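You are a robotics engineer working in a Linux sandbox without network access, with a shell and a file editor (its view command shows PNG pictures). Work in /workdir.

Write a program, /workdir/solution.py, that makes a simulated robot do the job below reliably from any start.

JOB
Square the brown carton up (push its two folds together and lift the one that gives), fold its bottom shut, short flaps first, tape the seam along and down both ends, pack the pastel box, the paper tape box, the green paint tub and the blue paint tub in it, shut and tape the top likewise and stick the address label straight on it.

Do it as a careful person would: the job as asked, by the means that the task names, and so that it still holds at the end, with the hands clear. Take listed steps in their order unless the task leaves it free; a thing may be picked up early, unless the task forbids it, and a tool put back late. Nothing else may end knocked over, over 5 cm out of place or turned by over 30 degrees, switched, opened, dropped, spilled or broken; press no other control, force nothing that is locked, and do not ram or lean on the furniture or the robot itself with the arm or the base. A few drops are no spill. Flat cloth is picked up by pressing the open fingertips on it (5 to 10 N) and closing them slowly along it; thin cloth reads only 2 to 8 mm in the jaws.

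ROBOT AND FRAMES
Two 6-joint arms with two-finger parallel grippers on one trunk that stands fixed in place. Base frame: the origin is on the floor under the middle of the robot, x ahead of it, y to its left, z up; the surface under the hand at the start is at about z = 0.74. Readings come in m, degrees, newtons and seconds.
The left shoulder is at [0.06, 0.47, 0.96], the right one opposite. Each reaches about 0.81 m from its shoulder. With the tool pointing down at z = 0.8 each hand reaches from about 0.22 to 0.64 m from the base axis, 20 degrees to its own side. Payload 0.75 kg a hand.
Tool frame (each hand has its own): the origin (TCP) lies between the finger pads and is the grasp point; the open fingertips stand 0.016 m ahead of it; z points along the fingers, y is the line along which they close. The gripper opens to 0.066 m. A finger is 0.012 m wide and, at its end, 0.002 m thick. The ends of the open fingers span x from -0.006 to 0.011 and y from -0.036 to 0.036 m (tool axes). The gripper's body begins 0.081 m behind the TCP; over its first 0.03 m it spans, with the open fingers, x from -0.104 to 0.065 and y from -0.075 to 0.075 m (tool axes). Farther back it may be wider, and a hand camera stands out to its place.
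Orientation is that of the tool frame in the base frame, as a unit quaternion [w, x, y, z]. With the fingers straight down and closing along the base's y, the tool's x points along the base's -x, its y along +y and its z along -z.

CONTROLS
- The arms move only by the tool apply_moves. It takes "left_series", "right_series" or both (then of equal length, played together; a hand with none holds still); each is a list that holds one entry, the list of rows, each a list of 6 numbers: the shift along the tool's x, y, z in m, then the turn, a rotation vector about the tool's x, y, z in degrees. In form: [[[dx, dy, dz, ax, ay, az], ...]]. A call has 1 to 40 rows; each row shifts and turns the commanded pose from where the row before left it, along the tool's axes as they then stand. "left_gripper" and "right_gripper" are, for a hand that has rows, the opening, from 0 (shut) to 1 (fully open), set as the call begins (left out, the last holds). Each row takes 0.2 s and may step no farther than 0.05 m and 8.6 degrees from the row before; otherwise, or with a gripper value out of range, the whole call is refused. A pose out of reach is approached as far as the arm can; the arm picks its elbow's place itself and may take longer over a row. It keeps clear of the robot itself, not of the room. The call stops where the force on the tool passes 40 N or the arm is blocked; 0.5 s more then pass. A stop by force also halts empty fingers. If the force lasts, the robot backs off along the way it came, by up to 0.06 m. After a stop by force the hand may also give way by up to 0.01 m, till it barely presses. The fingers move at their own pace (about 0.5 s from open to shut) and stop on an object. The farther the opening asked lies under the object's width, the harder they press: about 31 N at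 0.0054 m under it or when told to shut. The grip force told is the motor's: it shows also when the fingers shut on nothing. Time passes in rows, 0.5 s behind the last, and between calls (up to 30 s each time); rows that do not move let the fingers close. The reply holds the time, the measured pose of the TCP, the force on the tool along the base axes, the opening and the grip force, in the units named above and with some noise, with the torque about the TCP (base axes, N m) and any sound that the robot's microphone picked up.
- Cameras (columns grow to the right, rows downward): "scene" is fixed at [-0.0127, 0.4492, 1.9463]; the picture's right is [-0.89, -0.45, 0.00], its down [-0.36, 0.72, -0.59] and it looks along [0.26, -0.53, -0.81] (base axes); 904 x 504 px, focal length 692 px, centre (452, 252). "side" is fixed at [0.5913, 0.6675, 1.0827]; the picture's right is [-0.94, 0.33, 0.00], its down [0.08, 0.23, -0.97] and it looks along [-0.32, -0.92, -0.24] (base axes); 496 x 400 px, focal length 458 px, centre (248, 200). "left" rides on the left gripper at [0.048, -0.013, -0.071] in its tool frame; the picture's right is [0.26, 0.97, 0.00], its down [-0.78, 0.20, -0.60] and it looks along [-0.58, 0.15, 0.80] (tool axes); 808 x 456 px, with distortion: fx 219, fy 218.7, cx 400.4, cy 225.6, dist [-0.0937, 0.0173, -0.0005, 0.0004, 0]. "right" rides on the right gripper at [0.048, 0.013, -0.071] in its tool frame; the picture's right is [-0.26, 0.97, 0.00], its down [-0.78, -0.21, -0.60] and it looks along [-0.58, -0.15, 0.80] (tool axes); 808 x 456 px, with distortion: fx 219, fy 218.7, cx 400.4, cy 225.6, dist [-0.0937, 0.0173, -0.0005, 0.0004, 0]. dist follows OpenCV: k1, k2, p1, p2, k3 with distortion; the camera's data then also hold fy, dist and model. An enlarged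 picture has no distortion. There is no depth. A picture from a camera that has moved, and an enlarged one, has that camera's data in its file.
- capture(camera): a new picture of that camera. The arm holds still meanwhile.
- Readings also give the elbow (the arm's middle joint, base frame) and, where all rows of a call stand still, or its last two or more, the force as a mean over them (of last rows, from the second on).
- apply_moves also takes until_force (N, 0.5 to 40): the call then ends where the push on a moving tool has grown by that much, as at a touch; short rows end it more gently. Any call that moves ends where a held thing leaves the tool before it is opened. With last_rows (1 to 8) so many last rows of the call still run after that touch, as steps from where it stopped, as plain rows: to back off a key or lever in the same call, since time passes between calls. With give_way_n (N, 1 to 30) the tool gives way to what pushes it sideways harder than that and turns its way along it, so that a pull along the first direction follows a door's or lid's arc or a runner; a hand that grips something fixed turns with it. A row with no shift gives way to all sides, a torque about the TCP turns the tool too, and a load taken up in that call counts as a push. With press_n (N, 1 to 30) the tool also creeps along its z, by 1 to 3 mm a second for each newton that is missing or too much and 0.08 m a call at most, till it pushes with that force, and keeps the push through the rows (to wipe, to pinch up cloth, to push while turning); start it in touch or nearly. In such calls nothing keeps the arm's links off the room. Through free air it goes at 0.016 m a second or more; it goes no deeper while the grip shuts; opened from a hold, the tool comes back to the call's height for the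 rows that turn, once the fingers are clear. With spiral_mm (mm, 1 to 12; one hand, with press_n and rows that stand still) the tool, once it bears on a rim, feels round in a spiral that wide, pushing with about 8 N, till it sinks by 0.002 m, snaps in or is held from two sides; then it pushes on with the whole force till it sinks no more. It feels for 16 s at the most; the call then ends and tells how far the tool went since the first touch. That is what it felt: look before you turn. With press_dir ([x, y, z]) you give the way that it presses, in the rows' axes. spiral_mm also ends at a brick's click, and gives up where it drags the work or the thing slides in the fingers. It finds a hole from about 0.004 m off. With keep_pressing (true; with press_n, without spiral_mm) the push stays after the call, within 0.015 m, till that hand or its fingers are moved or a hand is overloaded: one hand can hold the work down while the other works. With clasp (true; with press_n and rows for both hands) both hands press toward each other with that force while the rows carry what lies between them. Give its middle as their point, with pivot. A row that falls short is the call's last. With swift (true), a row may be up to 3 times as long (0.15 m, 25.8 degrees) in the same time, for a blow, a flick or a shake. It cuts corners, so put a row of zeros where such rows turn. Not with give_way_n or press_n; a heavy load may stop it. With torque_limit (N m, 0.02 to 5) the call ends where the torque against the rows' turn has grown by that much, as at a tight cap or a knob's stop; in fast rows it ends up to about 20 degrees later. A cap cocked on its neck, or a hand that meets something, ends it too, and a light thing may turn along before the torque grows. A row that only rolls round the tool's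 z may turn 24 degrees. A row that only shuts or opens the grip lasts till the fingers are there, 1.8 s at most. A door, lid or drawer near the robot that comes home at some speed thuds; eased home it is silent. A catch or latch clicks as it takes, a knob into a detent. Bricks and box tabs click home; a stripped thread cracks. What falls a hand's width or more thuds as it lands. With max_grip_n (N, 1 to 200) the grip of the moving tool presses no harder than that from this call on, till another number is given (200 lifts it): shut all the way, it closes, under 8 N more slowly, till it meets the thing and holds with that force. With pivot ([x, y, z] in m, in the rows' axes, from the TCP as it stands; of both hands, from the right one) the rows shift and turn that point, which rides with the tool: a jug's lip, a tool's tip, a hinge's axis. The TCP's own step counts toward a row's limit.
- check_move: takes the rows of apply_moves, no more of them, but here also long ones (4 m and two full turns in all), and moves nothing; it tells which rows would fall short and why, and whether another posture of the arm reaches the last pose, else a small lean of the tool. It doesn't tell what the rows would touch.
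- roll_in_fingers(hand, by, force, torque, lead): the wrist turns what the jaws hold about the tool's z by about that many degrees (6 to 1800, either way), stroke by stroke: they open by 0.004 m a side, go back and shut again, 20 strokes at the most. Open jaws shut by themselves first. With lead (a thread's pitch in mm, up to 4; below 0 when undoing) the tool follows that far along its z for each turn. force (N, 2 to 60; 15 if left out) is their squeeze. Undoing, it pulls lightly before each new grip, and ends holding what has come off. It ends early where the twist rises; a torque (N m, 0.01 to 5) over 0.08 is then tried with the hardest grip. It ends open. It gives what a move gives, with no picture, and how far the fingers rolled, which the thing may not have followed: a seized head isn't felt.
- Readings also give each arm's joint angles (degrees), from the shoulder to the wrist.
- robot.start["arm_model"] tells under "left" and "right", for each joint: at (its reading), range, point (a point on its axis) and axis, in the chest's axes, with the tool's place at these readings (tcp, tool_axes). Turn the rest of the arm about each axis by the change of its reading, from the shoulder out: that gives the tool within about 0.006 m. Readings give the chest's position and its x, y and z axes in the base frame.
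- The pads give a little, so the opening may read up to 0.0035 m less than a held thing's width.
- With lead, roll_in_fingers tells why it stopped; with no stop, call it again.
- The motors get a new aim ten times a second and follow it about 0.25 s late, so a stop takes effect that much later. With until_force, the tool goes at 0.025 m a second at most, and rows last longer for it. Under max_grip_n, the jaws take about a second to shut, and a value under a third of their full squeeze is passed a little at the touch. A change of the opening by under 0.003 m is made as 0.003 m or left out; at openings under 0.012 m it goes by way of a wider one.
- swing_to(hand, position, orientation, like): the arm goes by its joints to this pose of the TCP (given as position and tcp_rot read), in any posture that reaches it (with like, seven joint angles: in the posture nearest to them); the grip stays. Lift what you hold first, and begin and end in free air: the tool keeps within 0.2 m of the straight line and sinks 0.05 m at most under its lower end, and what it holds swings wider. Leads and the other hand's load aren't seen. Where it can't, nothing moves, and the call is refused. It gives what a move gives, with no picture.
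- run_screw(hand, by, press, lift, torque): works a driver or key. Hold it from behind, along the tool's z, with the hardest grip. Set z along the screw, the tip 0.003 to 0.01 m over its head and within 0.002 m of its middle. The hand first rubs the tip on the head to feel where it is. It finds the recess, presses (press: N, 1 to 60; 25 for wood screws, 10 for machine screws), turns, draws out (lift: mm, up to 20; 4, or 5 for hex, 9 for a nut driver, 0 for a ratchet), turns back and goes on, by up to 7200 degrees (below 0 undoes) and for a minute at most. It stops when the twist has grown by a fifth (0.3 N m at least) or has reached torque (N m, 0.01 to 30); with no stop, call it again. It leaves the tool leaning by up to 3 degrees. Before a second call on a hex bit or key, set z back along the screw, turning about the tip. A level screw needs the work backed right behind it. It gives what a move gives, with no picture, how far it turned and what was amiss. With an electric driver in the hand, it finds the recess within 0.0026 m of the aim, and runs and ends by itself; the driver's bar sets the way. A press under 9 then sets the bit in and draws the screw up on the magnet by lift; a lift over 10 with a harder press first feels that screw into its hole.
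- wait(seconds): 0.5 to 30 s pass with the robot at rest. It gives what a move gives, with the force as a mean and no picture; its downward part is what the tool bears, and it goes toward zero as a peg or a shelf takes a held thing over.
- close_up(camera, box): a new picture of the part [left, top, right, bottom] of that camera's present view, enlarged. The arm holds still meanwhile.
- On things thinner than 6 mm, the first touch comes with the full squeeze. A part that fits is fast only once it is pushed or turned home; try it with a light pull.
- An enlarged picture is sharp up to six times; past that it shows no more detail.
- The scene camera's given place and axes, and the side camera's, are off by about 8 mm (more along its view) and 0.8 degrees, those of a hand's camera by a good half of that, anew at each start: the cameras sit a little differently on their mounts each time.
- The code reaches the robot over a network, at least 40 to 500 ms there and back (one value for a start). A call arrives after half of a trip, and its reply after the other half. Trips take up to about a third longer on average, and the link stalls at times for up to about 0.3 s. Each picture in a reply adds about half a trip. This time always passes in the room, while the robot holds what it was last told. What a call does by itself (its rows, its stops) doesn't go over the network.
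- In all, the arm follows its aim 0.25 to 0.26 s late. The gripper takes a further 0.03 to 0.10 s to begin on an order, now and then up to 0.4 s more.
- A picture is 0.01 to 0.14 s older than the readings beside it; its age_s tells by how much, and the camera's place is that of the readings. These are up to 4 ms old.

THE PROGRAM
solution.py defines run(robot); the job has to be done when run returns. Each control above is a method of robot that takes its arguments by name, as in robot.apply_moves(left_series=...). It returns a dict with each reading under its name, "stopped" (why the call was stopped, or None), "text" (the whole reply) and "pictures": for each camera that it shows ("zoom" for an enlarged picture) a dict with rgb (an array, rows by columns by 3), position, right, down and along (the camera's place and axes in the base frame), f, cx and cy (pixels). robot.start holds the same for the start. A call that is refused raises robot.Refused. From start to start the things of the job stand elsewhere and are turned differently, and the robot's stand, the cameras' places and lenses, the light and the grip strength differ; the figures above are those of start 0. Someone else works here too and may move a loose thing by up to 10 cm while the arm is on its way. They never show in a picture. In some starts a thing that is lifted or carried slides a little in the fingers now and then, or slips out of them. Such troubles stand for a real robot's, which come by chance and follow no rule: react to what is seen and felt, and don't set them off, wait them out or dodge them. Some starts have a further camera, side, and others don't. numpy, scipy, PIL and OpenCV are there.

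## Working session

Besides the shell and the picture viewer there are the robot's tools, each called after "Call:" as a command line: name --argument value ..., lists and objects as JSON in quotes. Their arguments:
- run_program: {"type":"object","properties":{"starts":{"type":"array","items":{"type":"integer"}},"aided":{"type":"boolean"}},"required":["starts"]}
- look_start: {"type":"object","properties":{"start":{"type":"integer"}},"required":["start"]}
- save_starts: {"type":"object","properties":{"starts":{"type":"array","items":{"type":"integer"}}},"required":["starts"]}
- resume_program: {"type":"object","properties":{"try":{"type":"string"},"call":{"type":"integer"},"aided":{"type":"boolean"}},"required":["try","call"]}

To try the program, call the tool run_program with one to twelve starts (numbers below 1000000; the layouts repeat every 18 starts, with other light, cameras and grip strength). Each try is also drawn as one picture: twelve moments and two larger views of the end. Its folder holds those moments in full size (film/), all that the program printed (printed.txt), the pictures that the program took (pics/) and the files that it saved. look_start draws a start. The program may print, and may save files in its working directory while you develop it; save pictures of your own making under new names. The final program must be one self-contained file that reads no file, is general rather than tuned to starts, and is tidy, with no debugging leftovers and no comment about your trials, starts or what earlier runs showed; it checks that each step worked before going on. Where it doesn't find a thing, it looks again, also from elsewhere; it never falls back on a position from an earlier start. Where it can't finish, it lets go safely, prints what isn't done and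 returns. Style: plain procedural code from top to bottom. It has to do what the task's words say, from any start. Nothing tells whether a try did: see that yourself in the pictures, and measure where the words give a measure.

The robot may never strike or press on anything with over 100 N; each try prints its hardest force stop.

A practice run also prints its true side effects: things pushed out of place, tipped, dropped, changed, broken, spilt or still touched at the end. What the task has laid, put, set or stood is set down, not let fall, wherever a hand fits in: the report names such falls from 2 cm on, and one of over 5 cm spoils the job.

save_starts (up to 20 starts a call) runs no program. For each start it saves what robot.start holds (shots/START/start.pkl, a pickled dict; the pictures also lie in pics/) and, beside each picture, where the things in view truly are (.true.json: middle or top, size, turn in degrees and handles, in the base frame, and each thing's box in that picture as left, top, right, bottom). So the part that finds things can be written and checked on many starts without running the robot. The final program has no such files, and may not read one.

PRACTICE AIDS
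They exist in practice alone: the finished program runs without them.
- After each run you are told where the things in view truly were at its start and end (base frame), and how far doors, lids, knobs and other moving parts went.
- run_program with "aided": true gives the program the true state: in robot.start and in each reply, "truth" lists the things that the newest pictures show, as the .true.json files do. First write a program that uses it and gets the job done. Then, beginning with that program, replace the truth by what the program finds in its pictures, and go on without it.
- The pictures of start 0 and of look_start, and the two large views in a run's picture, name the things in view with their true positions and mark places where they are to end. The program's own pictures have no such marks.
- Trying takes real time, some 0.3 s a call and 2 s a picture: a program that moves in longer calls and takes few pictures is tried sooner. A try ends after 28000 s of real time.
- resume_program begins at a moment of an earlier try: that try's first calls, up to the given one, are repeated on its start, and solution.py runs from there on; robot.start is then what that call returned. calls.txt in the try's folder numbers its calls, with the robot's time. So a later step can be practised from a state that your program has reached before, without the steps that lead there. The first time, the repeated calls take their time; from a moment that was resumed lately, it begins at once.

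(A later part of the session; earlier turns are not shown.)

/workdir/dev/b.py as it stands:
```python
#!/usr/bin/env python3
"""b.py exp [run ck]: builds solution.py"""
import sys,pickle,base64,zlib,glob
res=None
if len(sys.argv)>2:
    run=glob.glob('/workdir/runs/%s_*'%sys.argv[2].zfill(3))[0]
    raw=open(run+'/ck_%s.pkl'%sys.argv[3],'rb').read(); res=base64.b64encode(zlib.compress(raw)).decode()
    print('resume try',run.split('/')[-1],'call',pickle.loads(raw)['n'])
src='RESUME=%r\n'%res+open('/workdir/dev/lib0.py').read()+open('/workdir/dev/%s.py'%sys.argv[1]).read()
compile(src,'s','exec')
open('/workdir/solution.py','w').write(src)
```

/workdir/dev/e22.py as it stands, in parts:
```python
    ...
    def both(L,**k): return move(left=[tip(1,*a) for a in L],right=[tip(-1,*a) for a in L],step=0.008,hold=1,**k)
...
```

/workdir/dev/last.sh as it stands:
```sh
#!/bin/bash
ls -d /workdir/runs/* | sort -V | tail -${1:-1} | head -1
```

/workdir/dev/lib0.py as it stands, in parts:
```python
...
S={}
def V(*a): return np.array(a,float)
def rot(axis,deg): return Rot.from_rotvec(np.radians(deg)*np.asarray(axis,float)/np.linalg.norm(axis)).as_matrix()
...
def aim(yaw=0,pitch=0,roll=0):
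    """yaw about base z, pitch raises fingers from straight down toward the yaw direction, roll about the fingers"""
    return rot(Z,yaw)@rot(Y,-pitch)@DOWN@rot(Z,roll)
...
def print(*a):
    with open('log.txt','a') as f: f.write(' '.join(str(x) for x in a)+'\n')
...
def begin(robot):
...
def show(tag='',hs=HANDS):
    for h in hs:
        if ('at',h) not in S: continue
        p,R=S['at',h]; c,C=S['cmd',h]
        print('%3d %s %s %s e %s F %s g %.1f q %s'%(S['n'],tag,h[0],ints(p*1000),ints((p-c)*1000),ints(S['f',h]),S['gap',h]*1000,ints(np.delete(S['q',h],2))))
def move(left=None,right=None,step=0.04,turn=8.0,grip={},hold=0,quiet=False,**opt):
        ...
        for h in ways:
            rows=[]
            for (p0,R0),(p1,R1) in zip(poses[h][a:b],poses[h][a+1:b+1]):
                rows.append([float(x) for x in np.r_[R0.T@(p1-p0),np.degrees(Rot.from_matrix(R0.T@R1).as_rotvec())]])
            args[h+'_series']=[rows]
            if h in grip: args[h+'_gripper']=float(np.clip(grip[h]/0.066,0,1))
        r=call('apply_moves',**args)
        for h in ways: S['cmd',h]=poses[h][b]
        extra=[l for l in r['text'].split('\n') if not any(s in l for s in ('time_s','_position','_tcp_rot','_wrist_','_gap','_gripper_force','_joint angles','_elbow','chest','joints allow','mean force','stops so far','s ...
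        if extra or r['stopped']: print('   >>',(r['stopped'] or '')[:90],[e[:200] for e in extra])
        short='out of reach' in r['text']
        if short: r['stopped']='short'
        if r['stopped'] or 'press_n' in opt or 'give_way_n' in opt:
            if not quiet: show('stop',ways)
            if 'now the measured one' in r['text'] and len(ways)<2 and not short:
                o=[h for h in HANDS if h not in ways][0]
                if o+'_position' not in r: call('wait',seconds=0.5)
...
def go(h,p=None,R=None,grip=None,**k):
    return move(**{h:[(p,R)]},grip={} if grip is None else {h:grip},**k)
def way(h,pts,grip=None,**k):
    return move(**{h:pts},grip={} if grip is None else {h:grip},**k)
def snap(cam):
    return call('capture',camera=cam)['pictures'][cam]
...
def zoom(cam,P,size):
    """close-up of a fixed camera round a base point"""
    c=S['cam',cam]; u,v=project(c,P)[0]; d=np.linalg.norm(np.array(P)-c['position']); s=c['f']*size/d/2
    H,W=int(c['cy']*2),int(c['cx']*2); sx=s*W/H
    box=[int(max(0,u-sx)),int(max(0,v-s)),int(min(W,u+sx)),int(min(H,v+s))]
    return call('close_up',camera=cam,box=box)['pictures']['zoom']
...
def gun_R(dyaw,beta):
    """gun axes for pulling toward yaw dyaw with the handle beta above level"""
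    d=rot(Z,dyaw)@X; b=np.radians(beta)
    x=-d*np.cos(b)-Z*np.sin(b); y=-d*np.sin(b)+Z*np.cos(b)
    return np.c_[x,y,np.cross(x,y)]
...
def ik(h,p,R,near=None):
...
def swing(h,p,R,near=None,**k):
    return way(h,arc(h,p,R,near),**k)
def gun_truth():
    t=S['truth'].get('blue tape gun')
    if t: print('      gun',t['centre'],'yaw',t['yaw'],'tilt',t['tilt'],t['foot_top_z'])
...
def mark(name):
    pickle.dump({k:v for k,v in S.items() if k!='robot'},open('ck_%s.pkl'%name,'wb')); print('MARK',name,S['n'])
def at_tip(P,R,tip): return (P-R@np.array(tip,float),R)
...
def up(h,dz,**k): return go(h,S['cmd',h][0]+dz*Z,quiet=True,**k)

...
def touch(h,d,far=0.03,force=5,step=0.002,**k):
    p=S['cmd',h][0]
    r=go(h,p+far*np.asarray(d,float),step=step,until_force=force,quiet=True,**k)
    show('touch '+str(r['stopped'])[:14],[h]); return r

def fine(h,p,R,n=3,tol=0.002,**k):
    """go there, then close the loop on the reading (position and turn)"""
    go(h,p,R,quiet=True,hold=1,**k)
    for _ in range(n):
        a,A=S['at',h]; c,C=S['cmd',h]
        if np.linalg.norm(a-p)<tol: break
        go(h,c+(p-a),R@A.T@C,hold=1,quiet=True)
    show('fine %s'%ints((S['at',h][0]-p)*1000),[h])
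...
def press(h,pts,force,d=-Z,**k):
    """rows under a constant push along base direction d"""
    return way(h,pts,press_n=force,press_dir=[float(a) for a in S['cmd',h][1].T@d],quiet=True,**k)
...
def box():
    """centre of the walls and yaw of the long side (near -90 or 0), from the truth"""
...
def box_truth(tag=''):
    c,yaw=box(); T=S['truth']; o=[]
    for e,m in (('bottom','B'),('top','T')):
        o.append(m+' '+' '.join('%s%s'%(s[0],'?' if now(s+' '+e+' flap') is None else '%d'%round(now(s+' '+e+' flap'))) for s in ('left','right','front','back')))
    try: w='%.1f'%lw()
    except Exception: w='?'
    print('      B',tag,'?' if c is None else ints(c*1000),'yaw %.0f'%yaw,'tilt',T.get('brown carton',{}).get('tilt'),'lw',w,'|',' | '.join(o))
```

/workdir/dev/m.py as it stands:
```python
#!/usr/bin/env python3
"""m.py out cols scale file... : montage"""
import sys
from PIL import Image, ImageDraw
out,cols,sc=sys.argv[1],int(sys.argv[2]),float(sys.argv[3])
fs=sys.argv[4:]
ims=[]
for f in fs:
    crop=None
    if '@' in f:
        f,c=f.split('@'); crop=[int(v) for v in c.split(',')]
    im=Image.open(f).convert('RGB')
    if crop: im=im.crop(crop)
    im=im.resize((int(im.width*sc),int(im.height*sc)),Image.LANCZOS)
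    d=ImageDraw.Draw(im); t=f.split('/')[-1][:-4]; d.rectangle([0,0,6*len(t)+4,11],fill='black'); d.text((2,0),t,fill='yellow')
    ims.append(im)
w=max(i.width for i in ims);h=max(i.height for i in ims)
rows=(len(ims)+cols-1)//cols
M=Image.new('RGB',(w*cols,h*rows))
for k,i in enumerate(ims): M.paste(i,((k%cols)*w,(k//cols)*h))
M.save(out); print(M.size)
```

View /workdir/pics/t.png

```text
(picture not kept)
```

```bash
cd /workdir
cat > dev/e23.py <<'E'
GAM=37
ROLLER=V(0.1415,-0.051,0.0); GRIP=V(-0.055,-0.015,0.0)
def tool_for(roller,G):
    return roller+G@(GRIP-ROLLER), G@aim(0,GAM)
def run(robot):
    begin(robot)
    up('left',-0.02,step=0.005,hold=1); box_truth('lower')
    press('left',[(None,None)],10,hold=12,keep_pressing=True); show('pressed',['left']); box_truth('pressed')
    G=rot(Z,4); c=V(.437,-.494,.769)
    p,R=c+G@GRIP-0.004*Z,G@aim(0,25)
    go('right',V(0.3,-0.35,1.05),quiet=True,grip=0.05)
    swing('right',p-0.12*R[:,2]+0.05*Z,R,quiet=True)
    fine('right',p-0.04*R[:,2],R); fine('right',p,R,step=0.02)
    go('right',grip=0,hold=4)
    go('right',p+0.2*Z,G@aim(0,0),step=0.02); snap('scene'); gun_truth(); box_truth()
    mark('a')
    c,yaw=box(); u=rot(Z,yaw)@X
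    P=c+0.115*u+0.0*Z
    for be in (110,100,90,60,45,20):
        print(be,ik('right',*tool_for(P+0.02*u,gun_R(yaw+180,be))),ik('right',*tool_for(c-0.115*u,gun_R(yaw+180,be))))
    swing('right',*tool_for(P+0.04*u-0.12*Y+0.05*Z,gun_R(yaw+180,100)))
    fine('right',*tool_for(P+0.025*u,gun_R(yaw+180,100))); snap('scene'); gun_truth(); box_truth(); zoom('side',P,0.25)
    mark('b')
E
python3 dev/b.py e23 40 c
```

```text
resume try 040_start7 call 164
```

Call:
resume_program --try "040_start7" --call 164 --aided true

```text
start 7: the program ran to its end; ended at 457 s after 22 calls; force stops 0; side effects: kit carton back bottom is still touched; kit gun is still touched; kit paint blue is still touched; kit pastels is still touched; kit gun does not stay where it was left; picture: runs/041_start7/film.png
truly, at the start (base frame, m): brown carton middle [0.351, -0.136, 0.742], turned -66.0 degrees; pastel box middle [0.305, 0.077, 0.75], turned -4.0 degrees; brown carton inside top [0.311, -0.154, 0.813], turned -66.0 degrees; paper tape box middle [0.4, 0.196, 0.755], turned -26.0 degrees; green paint tub middle [0.51, -0.047, 0.76], turned -75.0 degrees; blue paint tub middle [0.429, 0.042, 0.76], turned 22.0 degrees; address label middle [0.535, 0.093, 0.815], turned -66.0 degrees; brown carton back wall middle [0.407, -0.264, 0.751], turned to 178.0 degrees (shut 90.0, open 0.0); brown carton back top flap middle [0.486, -0.23, 0.751], turned to 0.0 degrees (shut 90.0, open 0.0); brown carton back bottom flap middle [0.328, -0.299, 0.751], turned to 0.0 degrees (shut 90.0, open 0.0); brown carton front top flap middle [0.431, -0.102, 0.742], turned to 0.0 degrees (shut 90.0, open 0.0); brown carton left wall middle [0.339, -0.108, 0.748], turned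 to 2.0 degrees (shut 90.0, open 0.0); brown carton front bottom flap middle [0.272, -0.17, 0.742], turned to 0.0 degrees (shut 90.0, open 0.0); brown carton left top flap middle [0.415, -0.076, 0.748], turned to 0.0 degrees (shut 90.0, open 0.0); blue tape gun middle [0.437, -0.494, 0.769], turned 4.0 degrees; brown carton left bottom flap middle [0.264, -0.141, 0.748], turned to 0.0 degrees (shut 90.0, open 0.0)
truly, at the end (base frame, m): brown carton middle [0.336, -0.181, 0.861], turned -14.0 degrees; pastel box middle [0.065, 0.208, 0.843], turned -91.0 degrees; brown carton inside top [0.354, -0.111, 0.906], turned -14.0 degrees; paper tape box middle [0.4, 0.196, 0.755], turned -26.0 degrees; green paint tub middle [0.51, -0.047, 0.76], turned -75.0 degrees; blue paint tub middle [0.067, 0.115, 0.853], turned -19.0 degrees; address label middle [0.535, 0.093, 0.815], turned -66.0 degrees; brown carton left bottom flap middle [0.292, -0.097, 0.901], turned to 101.1 degrees (shut 90.0, open 0.0); brown carton back bottom flap middle [0.369, -0.078, 0.912], turned to 90.6 degrees (shut 90.0, open 0.0); brown carton front bottom flap middle [0.343, -0.155, 0.936], turned to 47.0 degrees (shut 90.0, open 0.0); blue tape gun middle [0.57, -0.172, 0.994], turned 174.0 degrees; brown carton left wall middle [0.258, -0.087, 0.861], turned to 87.2 degrees (shut 90.0, open 0.0); brown carton back wall middle [0.378, -0.043, 0.861], turned to 92.8 degrees (shut 90.0, open 0.0); brown carton right bottom flap middle [0.422, -0.127, 0.902], turned to 99.2 degrees (shut 90.0, open 0.0); brown carton left top flap middle [0.258, -0.087, 0.779], turned to 0.0 degrees (shut 90.0, open 0.0); brown carton right wall middle [0.456, -0.137, 0.861], turned to 87.2 degrees (shut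 90.0, open 0.0)
truly, parts that move: brown carton back wall turns from 90 (shut) to 0 (open) degrees: 178 at the start, 92.2 to 178 on the way, 92.8 at the end; brown carton back top flap turns from 90 (shut) to 0 (open) degrees: 0 at the start, 0 to 0.9 on the way, 0.6 at the end; brown carton back bottom flap turns from 90 (shut) to 0 (open) degrees: 0 at the start, 0 to 90.6 on the way, 90.6 at the end; brown carton front top flap turns from 90 (shut) to 0 (open) degrees: 0 at the start, -1.2 to 4.4 on the way, 4.4 at the end; brown carton left wall turns from 90 (shut) to 0 (open) degrees: 2 at the start, 2 to 87.8 on the way, 87.2 at the end; brown carton front bottom flap turns from 90 (shut) to 0 (open) degrees: 0 at the start, -1.3 to 81.1 on the way, 47 at the end; brown carton left top flap turns from 90 (shut) to 0 (open) degrees: 0 at the start, 0 to 0 on the way, 0 at the end; brown carton left bottom flap turns from 90 (shut) to 0 (open) degrees: 0 at the start, 0 to 101.3 on the way, 101.1 at the end
```

```bash
cd /workdir; d=$(dev/last.sh); cat $d/log.txt; python3 dev/m.py pics/t.png 2 0.8 $(ls $d/pics/*png | tail -3)
```

```text
      B lower 357,-109,861 yaw -14 tilt 90 lw 87.2 | B l101 r99 f47 b83 | T l0 r? f3 b?
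   >>  ['left_still pressing with: 10']
166 pressed l 304,-101,916 e 0,0,0 F -1,3,10 g 0.0 q 55,37,84,83,40,-108
      B pressed 357,-111,861 yaw -14 tilt 90 lw 87.2 | B l101 r99 f47 b91 | T l0 r? f4 b?
   >>  ['left_still pressing with: 10']
   >>  ['left_still pressing with: 10']
   >>  ['left_still pressing with: 10']
   >>  ['left_still pressing with: 10']
   >>  ['left_still pressing with: 10']
   >>  ['left_still pressing with: 10']
172 fine 0,-1,-1 r 366,-515,800 e -2,5,-2 F -4,1,1 g 49.8 q -13,7,147,71,7,-86
   >>  ['left_still pressing with: 10']
   >>  ['left_still pressing with: 10']
   >>  ['left_still pressing with: 10']
175 fine 2,-1,1 r 385,-514,766 e 0,3,1 F -5,2,6 g 49.8 q -12,17,144,129,8,-144
   >>  ['left_still pressing with: 10']
176  r 385,-514,766 e 1,3,1 F -4,2,5 g 22.0 q -12,17,144,130,8,-145
   >>  ['left_still pressing with: 10', "right hand out of reach, approached as far as the arm can: row 1 (row 1: the arm can't take that pose from this posture; short by 0.006 m and 1.0 degrees)"]
177 stop r 377,-512,767 e -6,0,-198 F 0,-3,-4 g 21.7 q -12,16,143,93,6,-106
      gun [0.431, -0.497, 0.77] yaw 4.0 tilt 1 [0.739, 0.801]
      B  357,-112,861 yaw -14 tilt 90 lw 87.2 | B l101 r99 f47 b91 | T l0 r? f? b?
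MARK a 178
110 [ 14.53890517  41.95741218  47.38115261  54.64505755  78.88426539 123.06903705] [ 34.63852664   1.54437853 110.3425542   62.70573793  50.22980242 113.50576524]
100 [ 17.36116095  29.81737088  64.70459617  52.5126671   68.23334684 113.31063523] [ 41.71658803  -5.51296647 114.49445507  55.78963433  40.51613336 116.30488504]
90 [ 20.92638203  19.75763379  78.71358288  51.14941152  57.33182565 105.31139829] [ 50.71742299 -11.20063764 118.27376627  43.28669806  29.95358918 124.84592599]
60 [ 37.1415638   -1.16425301 112.21241518  53.91750787  19.37883732  82.03536474] [  84.87453087  -14.22490241  126.17381195  -63.88056564   27.83291814 -138.4919061 ]
45 [ 48.00765067  -4.47809012 125.19900504  -0.3915974   -5.53571528 128.98411318] [  99.32698148   -6.56773512  127.5389118   -84.05129348   45.22195556 -121.84598124]
20 [ 64.82922724   6.82800568 138.77279952  32.68279307 -47.56347964  88.04369023] [ 113.46707671   14.96173626  125.43307006  -95.70786036   69.85390632 -114.19895077]
   >>  ['left_still pressing with: 10']
   >>  ['left_still pressing with: 10']
180  r 572,-282,1100 e -3,3,2 F -23,-1,-13 g 21.7 q 4,28,57,52,85,112
   >>  ['left_still pressing with: 10']
   >>  ['left_still pressing with: 10']
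   >>  ['left_still pressing with: 10']
   >>  ['left_still pressing with: 10']
184 fine 1,0,-3 r 561,-162,1046 e -3,4,-1 F 4,1,1 g 21.7 q 17,31,63,52,68,114
      gun [0.57, -0.172, 0.994] yaw 174.0 tilt 89 [0.831, 1.157]
      B  357,-112,861 yaw -14 tilt 90 lw 87.2 | B l101 r99 f47 b91 | T l0 r? f? b?
MARK b 186
(1446, 806)
```

View /workdir/pics/t.png

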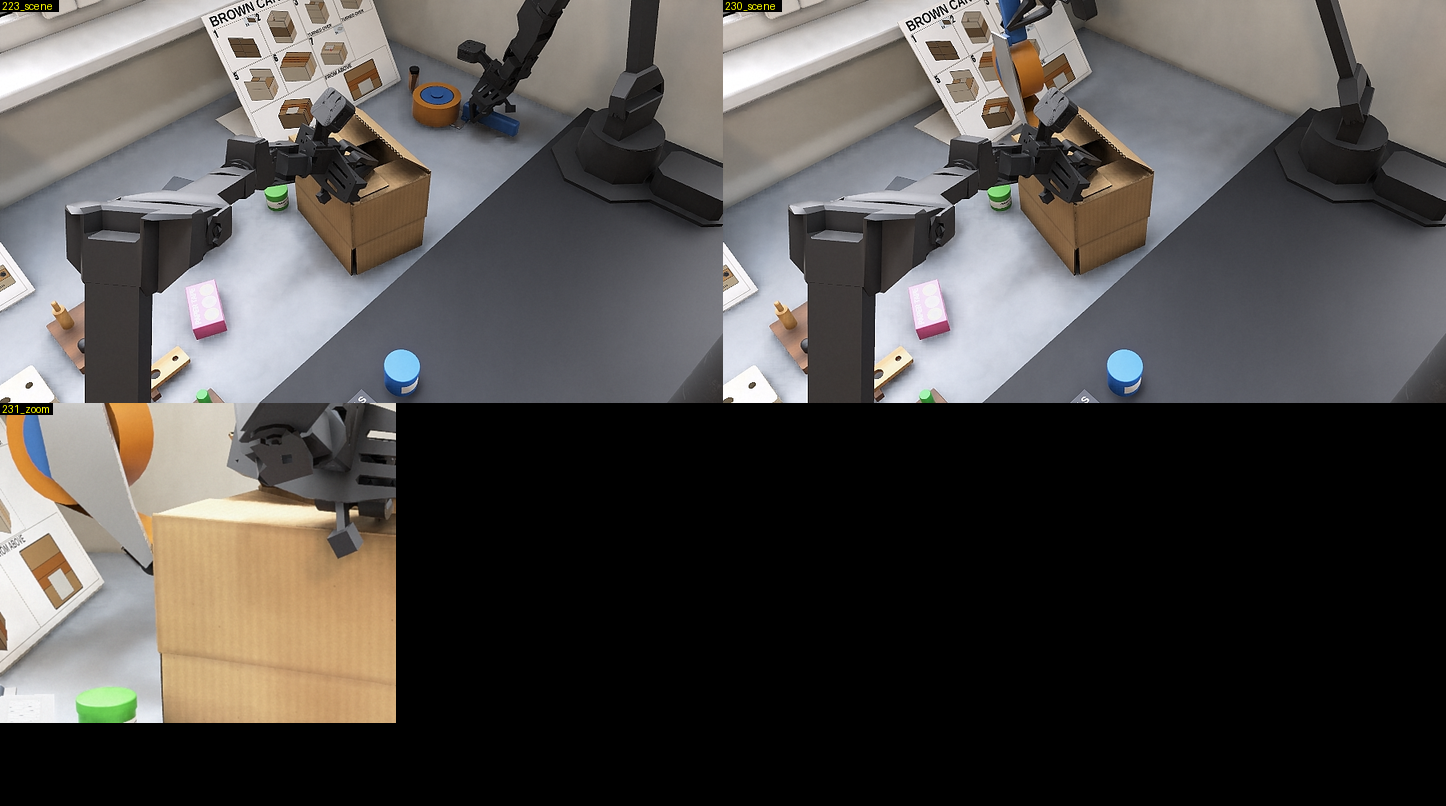

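```bash
cd /workdir
python3 - <<'E'
s=open('/workdir/dev/lib0.py').read()
s=s.replace("'stops so far','stopped in row'))]","'stops so far','stopped in row','still pressing'))]")
s+='''GAM=37
ROLLER=V(0.1415,-0.051,0.0); GRIP=V(-0.055,-0.015,0.0)
def tool_for(roller,G):
    return roller+G@(GRIP-ROLLER), G@aim(0,GAM)
'''
open('/workdir/dev/lib0.py','w').write(s)
E
cat > dev/e24.py <<'E'
def run(robot):
    begin(robot)
    c,yaw=box(); u=rot(Z,yaw)@X; v=np.cross(Z,u); T=(0.002,0,0.016)
    go('left',S['cmd','left'][0]+0.08*Z+0.05*v,step=0.01,grip=0.066); box_truth('off')
    R=aim(yaw,40); H=c-0.06*u+0.055*Z
    way('left',[at_tip(H+0.09*Z,R,T)],quiet=True); fine('left',*at_tip(H+0.055*Z,R,T))
    go('left',*at_tip(H,R,T),step=0.006,hold=1); box_truth('down')
    press('left',[(None,None)],12,hold=12,keep_pressing=True); show('pressed',['left']); box_truth('pressed'); snap('scene')
    mark('a')
    c,yaw=box(); u=rot(Z,yaw)@X; v=np.cross(Z,u)
    G=gun_R(yaw+180,105)
    fine('right',*tool_for(c+0.135*u,G)); gun_truth()
    r=touch('right',-u,0.05,6); gun_truth(); box_truth(); zoom('side',c+0.11*u,0.15)
    r=press('right',[(None,None)],6,d=-u,hold=8); print(r['text'][-200:]); show('p',['right']); gun_truth(); box_truth()
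    mark('b')
    r=press('right',[(S['cmd','right'][0]+0.04*Z,None)],6,d=-u,step=0.004); print(r['text'][-200:]); show('p',['right']); gun_truth(); box_truth()
    zoom('side',c+0.11*u,0.15); zoom('scene',c+0.11*u,0.2); snap('right')
    mark('c')
    go('right',S['cmd','right'][0]+0.03*u,step=0.005); zoom('side',c+0.11*u,0.15); gun_truth(); box_truth(); print(list(S['truth']))
E
python3 dev/b.py e24 41 b
```

```text
resume try 041_start7 call 186
```

Call:
resume_program --try "041_start7" --call 186 --aided true

```text
start 7: the program ran to its end; ended at 483 s after 22 calls; force stops 2, the hardest at 40 N; side effects: kit gun is still touched; kit paint blue is still touched; kit pastels is still touched; kit carton back bottom is still touched; picture: runs/042_start7/film.png
truly, at the start (base frame, m): brown carton middle [0.351, -0.136, 0.742], turned -66.0 degrees; pastel box middle [0.305, 0.077, 0.75], turned -4.0 degrees; brown carton inside top [0.311, -0.154, 0.813], turned -66.0 degrees; paper tape box middle [0.4, 0.196, 0.755], turned -26.0 degrees; green paint tub middle [0.51, -0.047, 0.76], turned -75.0 degrees; blue paint tub middle [0.429, 0.042, 0.76], turned 22.0 degrees; address label middle [0.535, 0.093, 0.815], turned -66.0 degrees; brown carton back wall middle [0.407, -0.264, 0.751], turned to 178.0 degrees (shut 90.0, open 0.0); brown carton back top flap middle [0.486, -0.23, 0.751], turned to 0.0 degrees (shut 90.0, open 0.0); brown carton back bottom flap middle [0.328, -0.299, 0.751], turned to 0.0 degrees (shut 90.0, open 0.0); brown carton front top flap middle [0.431, -0.102, 0.742], turned to 0.0 degrees (shut 90.0, open 0.0); brown carton left wall middle [0.339, -0.108, 0.748], turned to 2.0 degrees (shut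 90.0, open 0.0); brown carton front bottom flap middle [0.272, -0.17, 0.742], turned to 0.0 degrees (shut 90.0, open 0.0); brown carton left top flap middle [0.415, -0.076, 0.748], turned to 0.0 degrees (shut 90.0, open 0.0); blue tape gun middle [0.437, -0.494, 0.769], turned 4.0 degrees; brown carton left bottom flap middle [0.264, -0.141, 0.748], turned to 0.0 degrees (shut 90.0, open 0.0)
truly, at the end (base frame, m): brown carton middle [0.329, -0.117, 0.861], turned -1.0 degrees; pastel box middle [0.066, 0.208, 0.843], turned -91.0 degrees; brown carton inside top [0.33, -0.045, 0.906], turned -1.0 degrees; paper tape box middle [0.4, 0.196, 0.755], turned -26.0 degrees; green paint tub middle [0.51, -0.047, 0.76], turned -75.0 degrees; blue paint tub middle [0.068, 0.115, 0.853], turned -19.0 degrees; address label middle [0.535, 0.093, 0.815], turned -66.0 degrees; brown carton front bottom flap middle [0.33, -0.093, 0.938], turned to 43.1 degrees (shut 90.0, open 0.0); brown carton left bottom flap middle [0.265, -0.045, 0.901], turned to 101.0 degrees (shut 90.0, open 0.0); blue tape gun middle [0.554, -0.078, 0.903], turned -159.0 degrees; brown carton back bottom flap middle [0.335, -0.008, 0.92], turned to 77.3 degrees (shut 90.0, open 0.0); brown carton left wall middle [0.23, -0.044, 0.861], turned to 88.5 degrees (shut 90.0, open 0.0); brown carton right bottom flap middle [0.399, -0.046, 0.903], turned to 99.0 degrees (shut 90.0, open 0.0); brown carton back wall middle [0.335, 0.026, 0.861], turned to 91.5 degrees (shut 90.0, open 0.0); brown carton right wall middle [0.434, -0.047, 0.861], turned to 88.5 degrees (shut 90.0, open 0.0); brown carton front top flap middle [0.329, -0.116, 0.775], turned to 1.5 degrees (shut 90.0, open 0.0)
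truly, parts that move: brown carton back wall turns from 90 (shut) to 0 (open) degrees: 178 at the start, 89.7 to 178 on the way, 91.5 at the end; brown carton back top flap turns from 90 (shut) to 0 (open) degrees: 0 at the start, -0.7 to 2.6 on the way, 2.6 at the end; brown carton back bottom flap turns from 90 (shut) to 0 (open) degrees: 0 at the start, 0 to 90.6 on the way, 77.3 at the end; brown carton front top flap turns from 90 (shut) to 0 (open) degrees: 0 at the start, -0.8 to 4.7 on the way, 1.5 at the end; brown carton left wall turns from 90 (shut) to 0 (open) degrees: 2 at the start, 2 to 90.3 on the way, 88.5 at the end; brown carton front bottom flap turns from 90 (shut) to 0 (open) degrees: 0 at the start, 0 to 70.5 on the way, 43.1 at the end; brown carton left top flap turns from 90 (shut) to 0 (open) degrees: 0 at the start, 0 to 0 on the way, -0 at the end; brown carton left bottom flap turns from 90 (shut) to 0 (open) degrees: 0 at the start, 0 to 101.1 on the way, 101 at the end
```

```bash
cd /workdir; d=$(dev/last.sh); cat $d/log.txt; python3 dev/m.py pics/t.png 3 0.7 $(ls $d/pics/*png | tail -6)
```

```text
187  l 316,-55,958 e 0,-2,-37 F 9,-13,-4 g 66.1 q 51,28,89,73,45,-99
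      B off 338,-75,862 yaw -17 tilt 90 lw 89.2 | B l101 r99 f47 b56 | T l? r? f? b3
192 fine -1,-2,0 l 290,-97,984 e 1,-1,-47 F 1,-6,-4 g 66.1 q 79,42,49,-37,73,71
193  l 291,-98,934 e 0,-2,5 F -3,5,14 g 65.4 q 79,43,57,-41,65,78
      B down 334,-45,861 yaw -1 tilt 90 lw 90.2 | B l101 r99 f43 b79 | T l? r? f2 b?
194 pressed l 291,-98,934 e 0,0,0 F -3,5,16 g 65.4 q 79,43,57,-41,65,78
      B pressed 334,-45,861 yaw -1 tilt 90 lw 90.2 | B l101 r99 f43 b79 | T l? r? f2 b?
MARK a 195
   >>  ['right hand out of reach, approached as far as the arm can: row 3 (row 3: the arm is stretched; short by 0.018 m and 2.0 degrees)']
   >>  ['right hand out of reach, approached as far as the arm can: row 1 (row 1: the arm is stretched; short by 0.015 m and 2.0 degrees)']
   >>  ['right hand out of reach, approached as far as the arm can: row 1 (row 1: the arm is stretched; short by 0.014 m and 2.0 degrees)']
   >>  ['right hand out of reach, approached as far as the arm can: row 1 (row 1: the arm is stretched; short by 0.014 m and 2.0 degrees)']
199 fine -2,-13,-5 r 553,-62,1036 e 0,0,0 F 1,0,-2 g 21.7 q 26,58,14,49,87,132
      gun [0.558, -0.073, 0.984] yaw -168.0 tilt 87 [0.819, 1.149]
   >> stopped in row 3 (right hand): the force on the tool changed by as much as was asked; the  []
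200 touch stopped in row r 552,-61,1025 e 0,0,0 F -12,-6,-5 g 21.7 q 26,59,15,49,87,132
      gun [0.557, -0.072, 0.973] yaw -166.0 tilt 87 [0.808, 1.139]
      B  334,-46,861 yaw -1 tilt 90 lw 90.2 | B l101 r99 f43 b79 | T l? r? f2 b?
   >> stopped in row 4 (right hand): the force on the tool passed its limit at 40 N (the reading []
]]
stops so far: 2, the hardest at 40 N
stopped in row 4 (right hand): the force on the tool passed its limit at 40 N (the readings are from after the stop); the commanded pose is now the measured one
202 p r 552,-62,973 e 0,0,0 F 10,5,-5 g 21.7 q 26,58,25,48,84,128
      gun [0.553, -0.076, 0.921] yaw -162.0 tilt 84 [0.754, 1.089]
      B  334,-46,861 yaw -1 tilt 90 lw 90.1 | B l101 r99 f43 b79 | T l? r? f2 b?
MARK b 202
   >> stopped in row 5 (right hand): the force on the tool passed its limit at 40 N (the reading []
]]
stops so far: 3, the hardest at 40 N
stopped in row 5 (right hand): the force on the tool passed its limit at 40 N (the readings are from after the stop); the commanded pose is now the measured one
203 p r 545,-64,950 e 0,0,0 F -24,-12,-7 g 21.7 q 26,58,31,48,82,127
      gun [0.545, -0.079, 0.898] yaw -160.0 tilt 82 [0.73, 1.066]
      B  332,-46,861 yaw -1 tilt 90 lw 88.5 | B l101 r99 f43 b78 | T l? r? f2 b?
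MARK c 206
   >>  ['right hand out of reach, approached as far as the arm can: row 3 (row 3: the arm is stretched; short by 0.006 m and 0.0 degrees)']
207 stop r 554,-64,954 e -21,1,5 F -12,-5,-3 g 21.7 q 26,65,16,48,88,132
      gun [0.554, -0.078, 0.903] yaw -159.0 tilt 83 [0.735, 1.071]
      B  332,-46,861 yaw -1 tilt 90 lw 88.5 | B l101 r99 f43 b77 | T l? r? f2 b?
['brown carton', 'pastel box', 'brown carton inside', 'paper tape box', 'green paint tub', 'blue paint tub', 'address label', 'brown carton front bottom flap', 'brown carton left bottom flap', 'blue tape gun', 'brown carton back bottom flap', 'brown carton left wall', 'brown carton right bottom flap', 'brown carton back wall', 'brown carton right wall', 'brown carton front top flap']
(1896, 704)
```

View /workdir/pics/t.png

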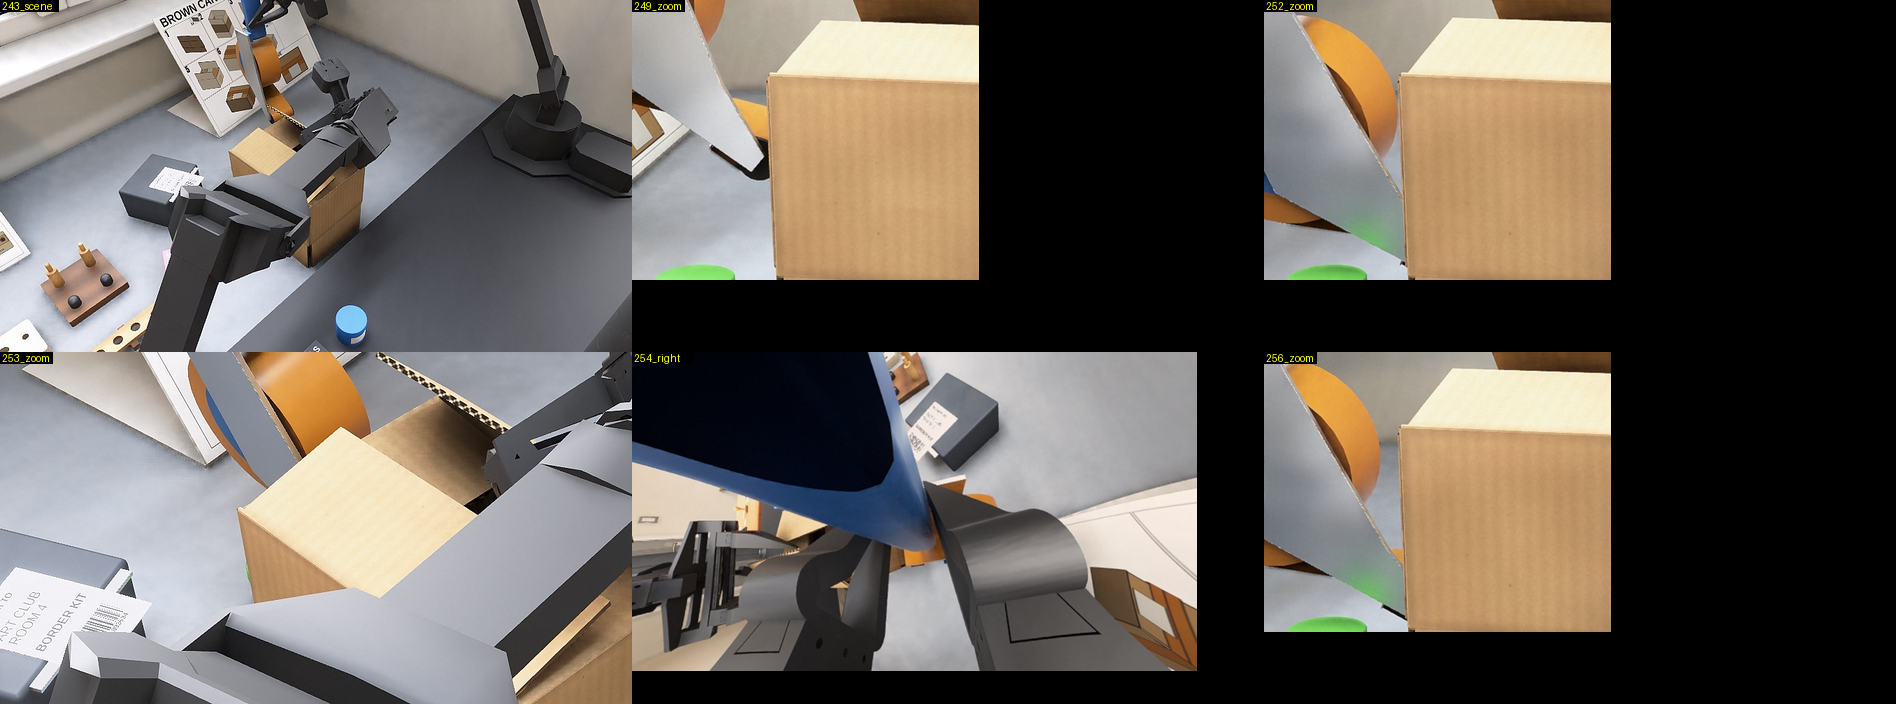

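```bash
cd /workdir
cat > dev/e24.py <<'E'
def run(robot):
    begin(robot)
    T=(0.002,0,0.016)
    up('left',0.13,step=0.01,hold=1); box_truth('off'); show()
    S['cmd','left']=S['at','left']
    c,yaw=box(); u=rot(Z,yaw)@X; v=np.cross(Z,u)
    R=aim(yaw,40); H=c-0.06*u+0.055*Z
    way('left',[at_tip(H+0.11*Z,R,T)],quiet=True,grip=0.066); fine('left',*at_tip(H+0.075*Z,R,T)); box_truth('over')
    go('left',*at_tip(H,R,T),step=0.006,hold=1); box_truth('down')
    press('left',[(None,None)],12,hold=12,keep_pressing=True); show('pressed',['left']); box_truth('pressed'); snap('scene')
    mark('a')
    c,yaw=box(); u=rot(Z,yaw)@X; v=np.cross(Z,u)
    G=gun_R(yaw+180,97)
    fine('right',*tool_for(c+0.13*u,G)); gun_truth(); zoom('side',c+0.11*u,0.15)
    mark('b')
    for k in range(4):
        go('right',S['cmd','right'][0]-0.01*u,step=0.004,hold=2); gun_truth(); box_truth()
    zoom('side',c+0.11*u,0.15)
    mark('c')
    go('right',S['cmd','right'][0]+0.04*Z,step=0.004,hold=2); gun_truth(); box_truth()
    zoom('side',c+0.11*u,0.15); zoom('scene',c+0.11*u,0.2)
    mark('d')
    go('right',S['cmd','right'][0]+0.04*u,step=0.005); zoom('side',c+0.11*u,0.15); gun_truth(); box_truth()
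E
python3 dev/b.py e24 41 b
```

```text
resume try 041_start7 call 186
```

Call:
resume_program --try "041_start7" --call 186 --aided true

```text
start 7: the program ran to its end; ended at 487 s after 21 calls; force stops 0; side effects: kit carton back bottom is still touched; kit carton front bottom is still touched; kit gun is still touched; kit paint blue is still touched; kit pastels is still touched; picture: runs/043_start7/film.png
truly, at the start (base frame, m): brown carton middle [0.351, -0.136, 0.742], turned -66.0 degrees; pastel box middle [0.305, 0.077, 0.75], turned -4.0 degrees; brown carton inside top [0.311, -0.154, 0.813], turned -66.0 degrees; paper tape box middle [0.4, 0.196, 0.755], turned -26.0 degrees; green paint tub middle [0.51, -0.047, 0.76], turned -75.0 degrees; blue paint tub middle [0.429, 0.042, 0.76], turned 22.0 degrees; address label middle [0.535, 0.093, 0.815], turned -66.0 degrees; brown carton back wall middle [0.407, -0.264, 0.751], turned to 178.0 degrees (shut 90.0, open 0.0); brown carton back top flap middle [0.486, -0.23, 0.751], turned to 0.0 degrees (shut 90.0, open 0.0); brown carton back bottom flap middle [0.328, -0.299, 0.751], turned to 0.0 degrees (shut 90.0, open 0.0); brown carton front top flap middle [0.431, -0.102, 0.742], turned to 0.0 degrees (shut 90.0, open 0.0); brown carton left wall middle [0.339, -0.108, 0.748], turned to 2.0 degrees (shut 90.0, open 0.0); brown carton front bottom flap middle [0.272, -0.17, 0.742], turned to 0.0 degrees (shut 90.0, open 0.0); brown carton left top flap middle [0.415, -0.076, 0.748], turned to 0.0 degrees (shut 90.0, open 0.0); blue tape gun middle [0.437, -0.494, 0.769], turned 4.0 degrees; brown carton left bottom flap middle [0.264, -0.141, 0.748], turned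 to 0.0 degrees (shut 90.0, open 0.0)
truly, at the end (base frame, m): brown carton middle [0.336, -0.186, 0.861], turned -13.0 degrees; pastel box middle [0.065, 0.208, 0.843], turned -91.0 degrees; brown carton inside top [0.352, -0.116, 0.906], turned -13.0 degrees; paper tape box middle [0.4, 0.196, 0.755], turned -26.0 degrees; green paint tub middle [0.51, -0.047, 0.76], turned -75.0 degrees; blue paint tub middle [0.067, 0.115, 0.853], turned -19.0 degrees; address label middle [0.535, 0.093, 0.815], turned -66.0 degrees; brown carton left bottom flap middle [0.289, -0.103, 0.901], turned to 101.0 degrees (shut 90.0, open 0.0); brown carton back bottom flap middle [0.366, -0.082, 0.912], turned to 90.6 degrees (shut 90.0, open 0.0); brown carton front bottom flap middle [0.344, -0.151, 0.912], turned to 90.1 degrees (shut 90.0, open 0.0); brown carton left wall middle [0.255, -0.094, 0.861], turned to 87.2 degrees (shut 90.0, open 0.0); blue tape gun middle [0.549, -0.166, 1.063], turned 164.0 degrees; brown carton back wall middle [0.374, -0.047, 0.861], turned to 92.8 degrees (shut 90.0, open 0.0); brown carton right bottom flap middle [0.42, -0.129, 0.902], turned to 99.2 degrees (shut 90.0, open 0.0); brown carton left top flap middle [0.255, -0.094, 0.779], turned to 0.0 degrees (shut 90.0, open 0.0); brown carton right wall middle [0.454, -0.138, 0.861], turned to 87.2 degrees (shut 90.0, open 0.0)
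truly, parts that move: brown carton back wall turns from 90 (shut) to 0 (open) degrees: 178 at the start, 92.8 to 178 on the way, 92.8 at the end; brown carton back top flap turns from 90 (shut) to 0 (open) degrees: 0 at the start, 0 to 0 on the way, 0 at the end; brown carton back bottom flap turns from 90 (shut) to 0 (open) degrees: 0 at the start, 0 to 90.6 on the way, 90.6 at the end; brown carton front top flap turns from 90 (shut) to 0 (open) degrees: 0 at the start, 0 to 0 on the way, 0 at the end; brown carton left wall turns from 90 (shut) to 0 (open) degrees: 2 at the start, 2 to 87.2 on the way, 87.2 at the end; brown carton front bottom flap turns from 90 (shut) to 0 (open) degrees: 0 at the start, 0 to 90.1 on the way, 90.1 at the end; brown carton left top flap turns from 90 (shut) to 0 (open) degrees: 0 at the start, 0 to 0 on the way, 0 at the end; brown carton left bottom flap turns from 90 (shut) to 0 (open) degrees: 0 at the start, 0 to 101.1 on the way, 101 at the end
```

```bash
cd /workdir; d=$(dev/last.sh); cat $d/log.txt; python3 dev/m.py pics/t.png 3 0.7 $(ls $d/pics/*png | tail -6)
```

```text
      B off 356,-114,861 yaw -12 tilt 90 lw 87.2 | B l101 r99 f47 b53 | T l0 r? f? b?
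187  l 307,-102,998 e 3,-1,-47 F 0,-1,-7 g 0.0 q 55,31,75,62,45,-80
187  r 561,-162,1045 e -3,4,-1 F 1,1,-2 g 21.7 q 17,31,63,52,68,114
190 fine -1,0,-1 l 287,-100,1004 e -4,-2,2 F 4,-26,4 g 65.7 q 80,44,41,-38,79,69
      B over 356,-114,861 yaw -12 tilt 90 lw 87.2 | B l101 r99 f47 b53 | T l0 r? f? b?
191  l 288,-103,956 e -1,-3,26 F 2,-13,6 g 65.7 q 80,44,51,-40,70,77
      B down 356,-114,861 yaw -12 tilt 90 lw 87.2 | B l101 r99 f68 b56 | T l0 r? f? b?
192 pressed l 288,-106,944 e 0,0,0 F 0,-7,11 g 65.4 q 80,44,54,-42,67,81
      B pressed 355,-116,861 yaw -12 tilt 90 lw 87.2 | B l101 r99 f80 b75 | T l0 r? f? b?
MARK a 193
196 fine 0,0,-2 r 540,-157,1050 e -1,5,-27 F 4,2,-10 g 21.7 q 18,26,70,52,66,110
      gun [0.552, -0.167, 0.998] yaw 180.0 tilt 89 [0.838, 1.159]
MARK b 197
198  r 532,-156,1056 e 1,4,-20 F 23,7,-1 g 21.7 q 19,25,72,52,65,110
      gun [0.545, -0.166, 1.004] yaw 178.0 tilt 89 [0.844, 1.165]
      B  355,-116,861 yaw -12 tilt 90 lw 87.2 | B l101 r99 f86 b84 | T l0 r? f? b?
199  r 522,-153,1055 e 1,4,-21 F 22,7,-1 g 21.7 q 20,23,74,53,64,109
      gun [0.535, -0.164, 1.004] yaw 178.0 tilt 89 [0.844, 1.164]
      B  355,-116,861 yaw -12 tilt 90 lw 87.2 | B l101 r99 f86 b85 | T l0 r? f? b?
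200  r 514,-154,1057 e 3,2,-19 F 22,7,-1 g 21.7 q 20,21,77,53,63,108
      gun [0.528, -0.164, 1.006] yaw -180.0 tilt 89 [0.846, 1.165]
      B  355,-116,861 yaw -12 tilt 90 lw 87.2 | B l101 r99 f88 b87 | T l0 r? f? b?
201  r 507,-154,1058 e 5,0,-18 F 23,6,-2 g 21.7 q 20,19,80,53,62,107
      gun [0.523, -0.164, 1.007] yaw -175.0 tilt 89 [0.849, 1.164]
      B  355,-116,861 yaw -12 tilt 90 lw 87.2 | B l101 r99 f89 b89 | T l0 r? f? b?
MARK c 202
203  r 507,-152,1091 e 6,1,-26 F 3,-1,-13 g 21.7 q 21,19,74,50,66,112
      gun [0.523, -0.163, 1.04] yaw -172.0 tilt 89 [0.882, 1.197]
      B  355,-116,861 yaw -12 tilt 90 lw 87.2 | B l101 r99 f90 b91 | T l0 r? f? b?
MARK d 205
206  r 534,-156,1113 e -7,5,-3 F -22,-6,-13 g 21.7 q 19,24,62,50,71,116
      gun [0.549, -0.166, 1.062] yaw 164.0 tilt 90 [0.905, 1.22]
      B  355,-116,861 yaw -12 tilt 90 lw 87.2 | B l101 r99 f90 b91 | T l0 r? f? b?
(1896, 704)
```

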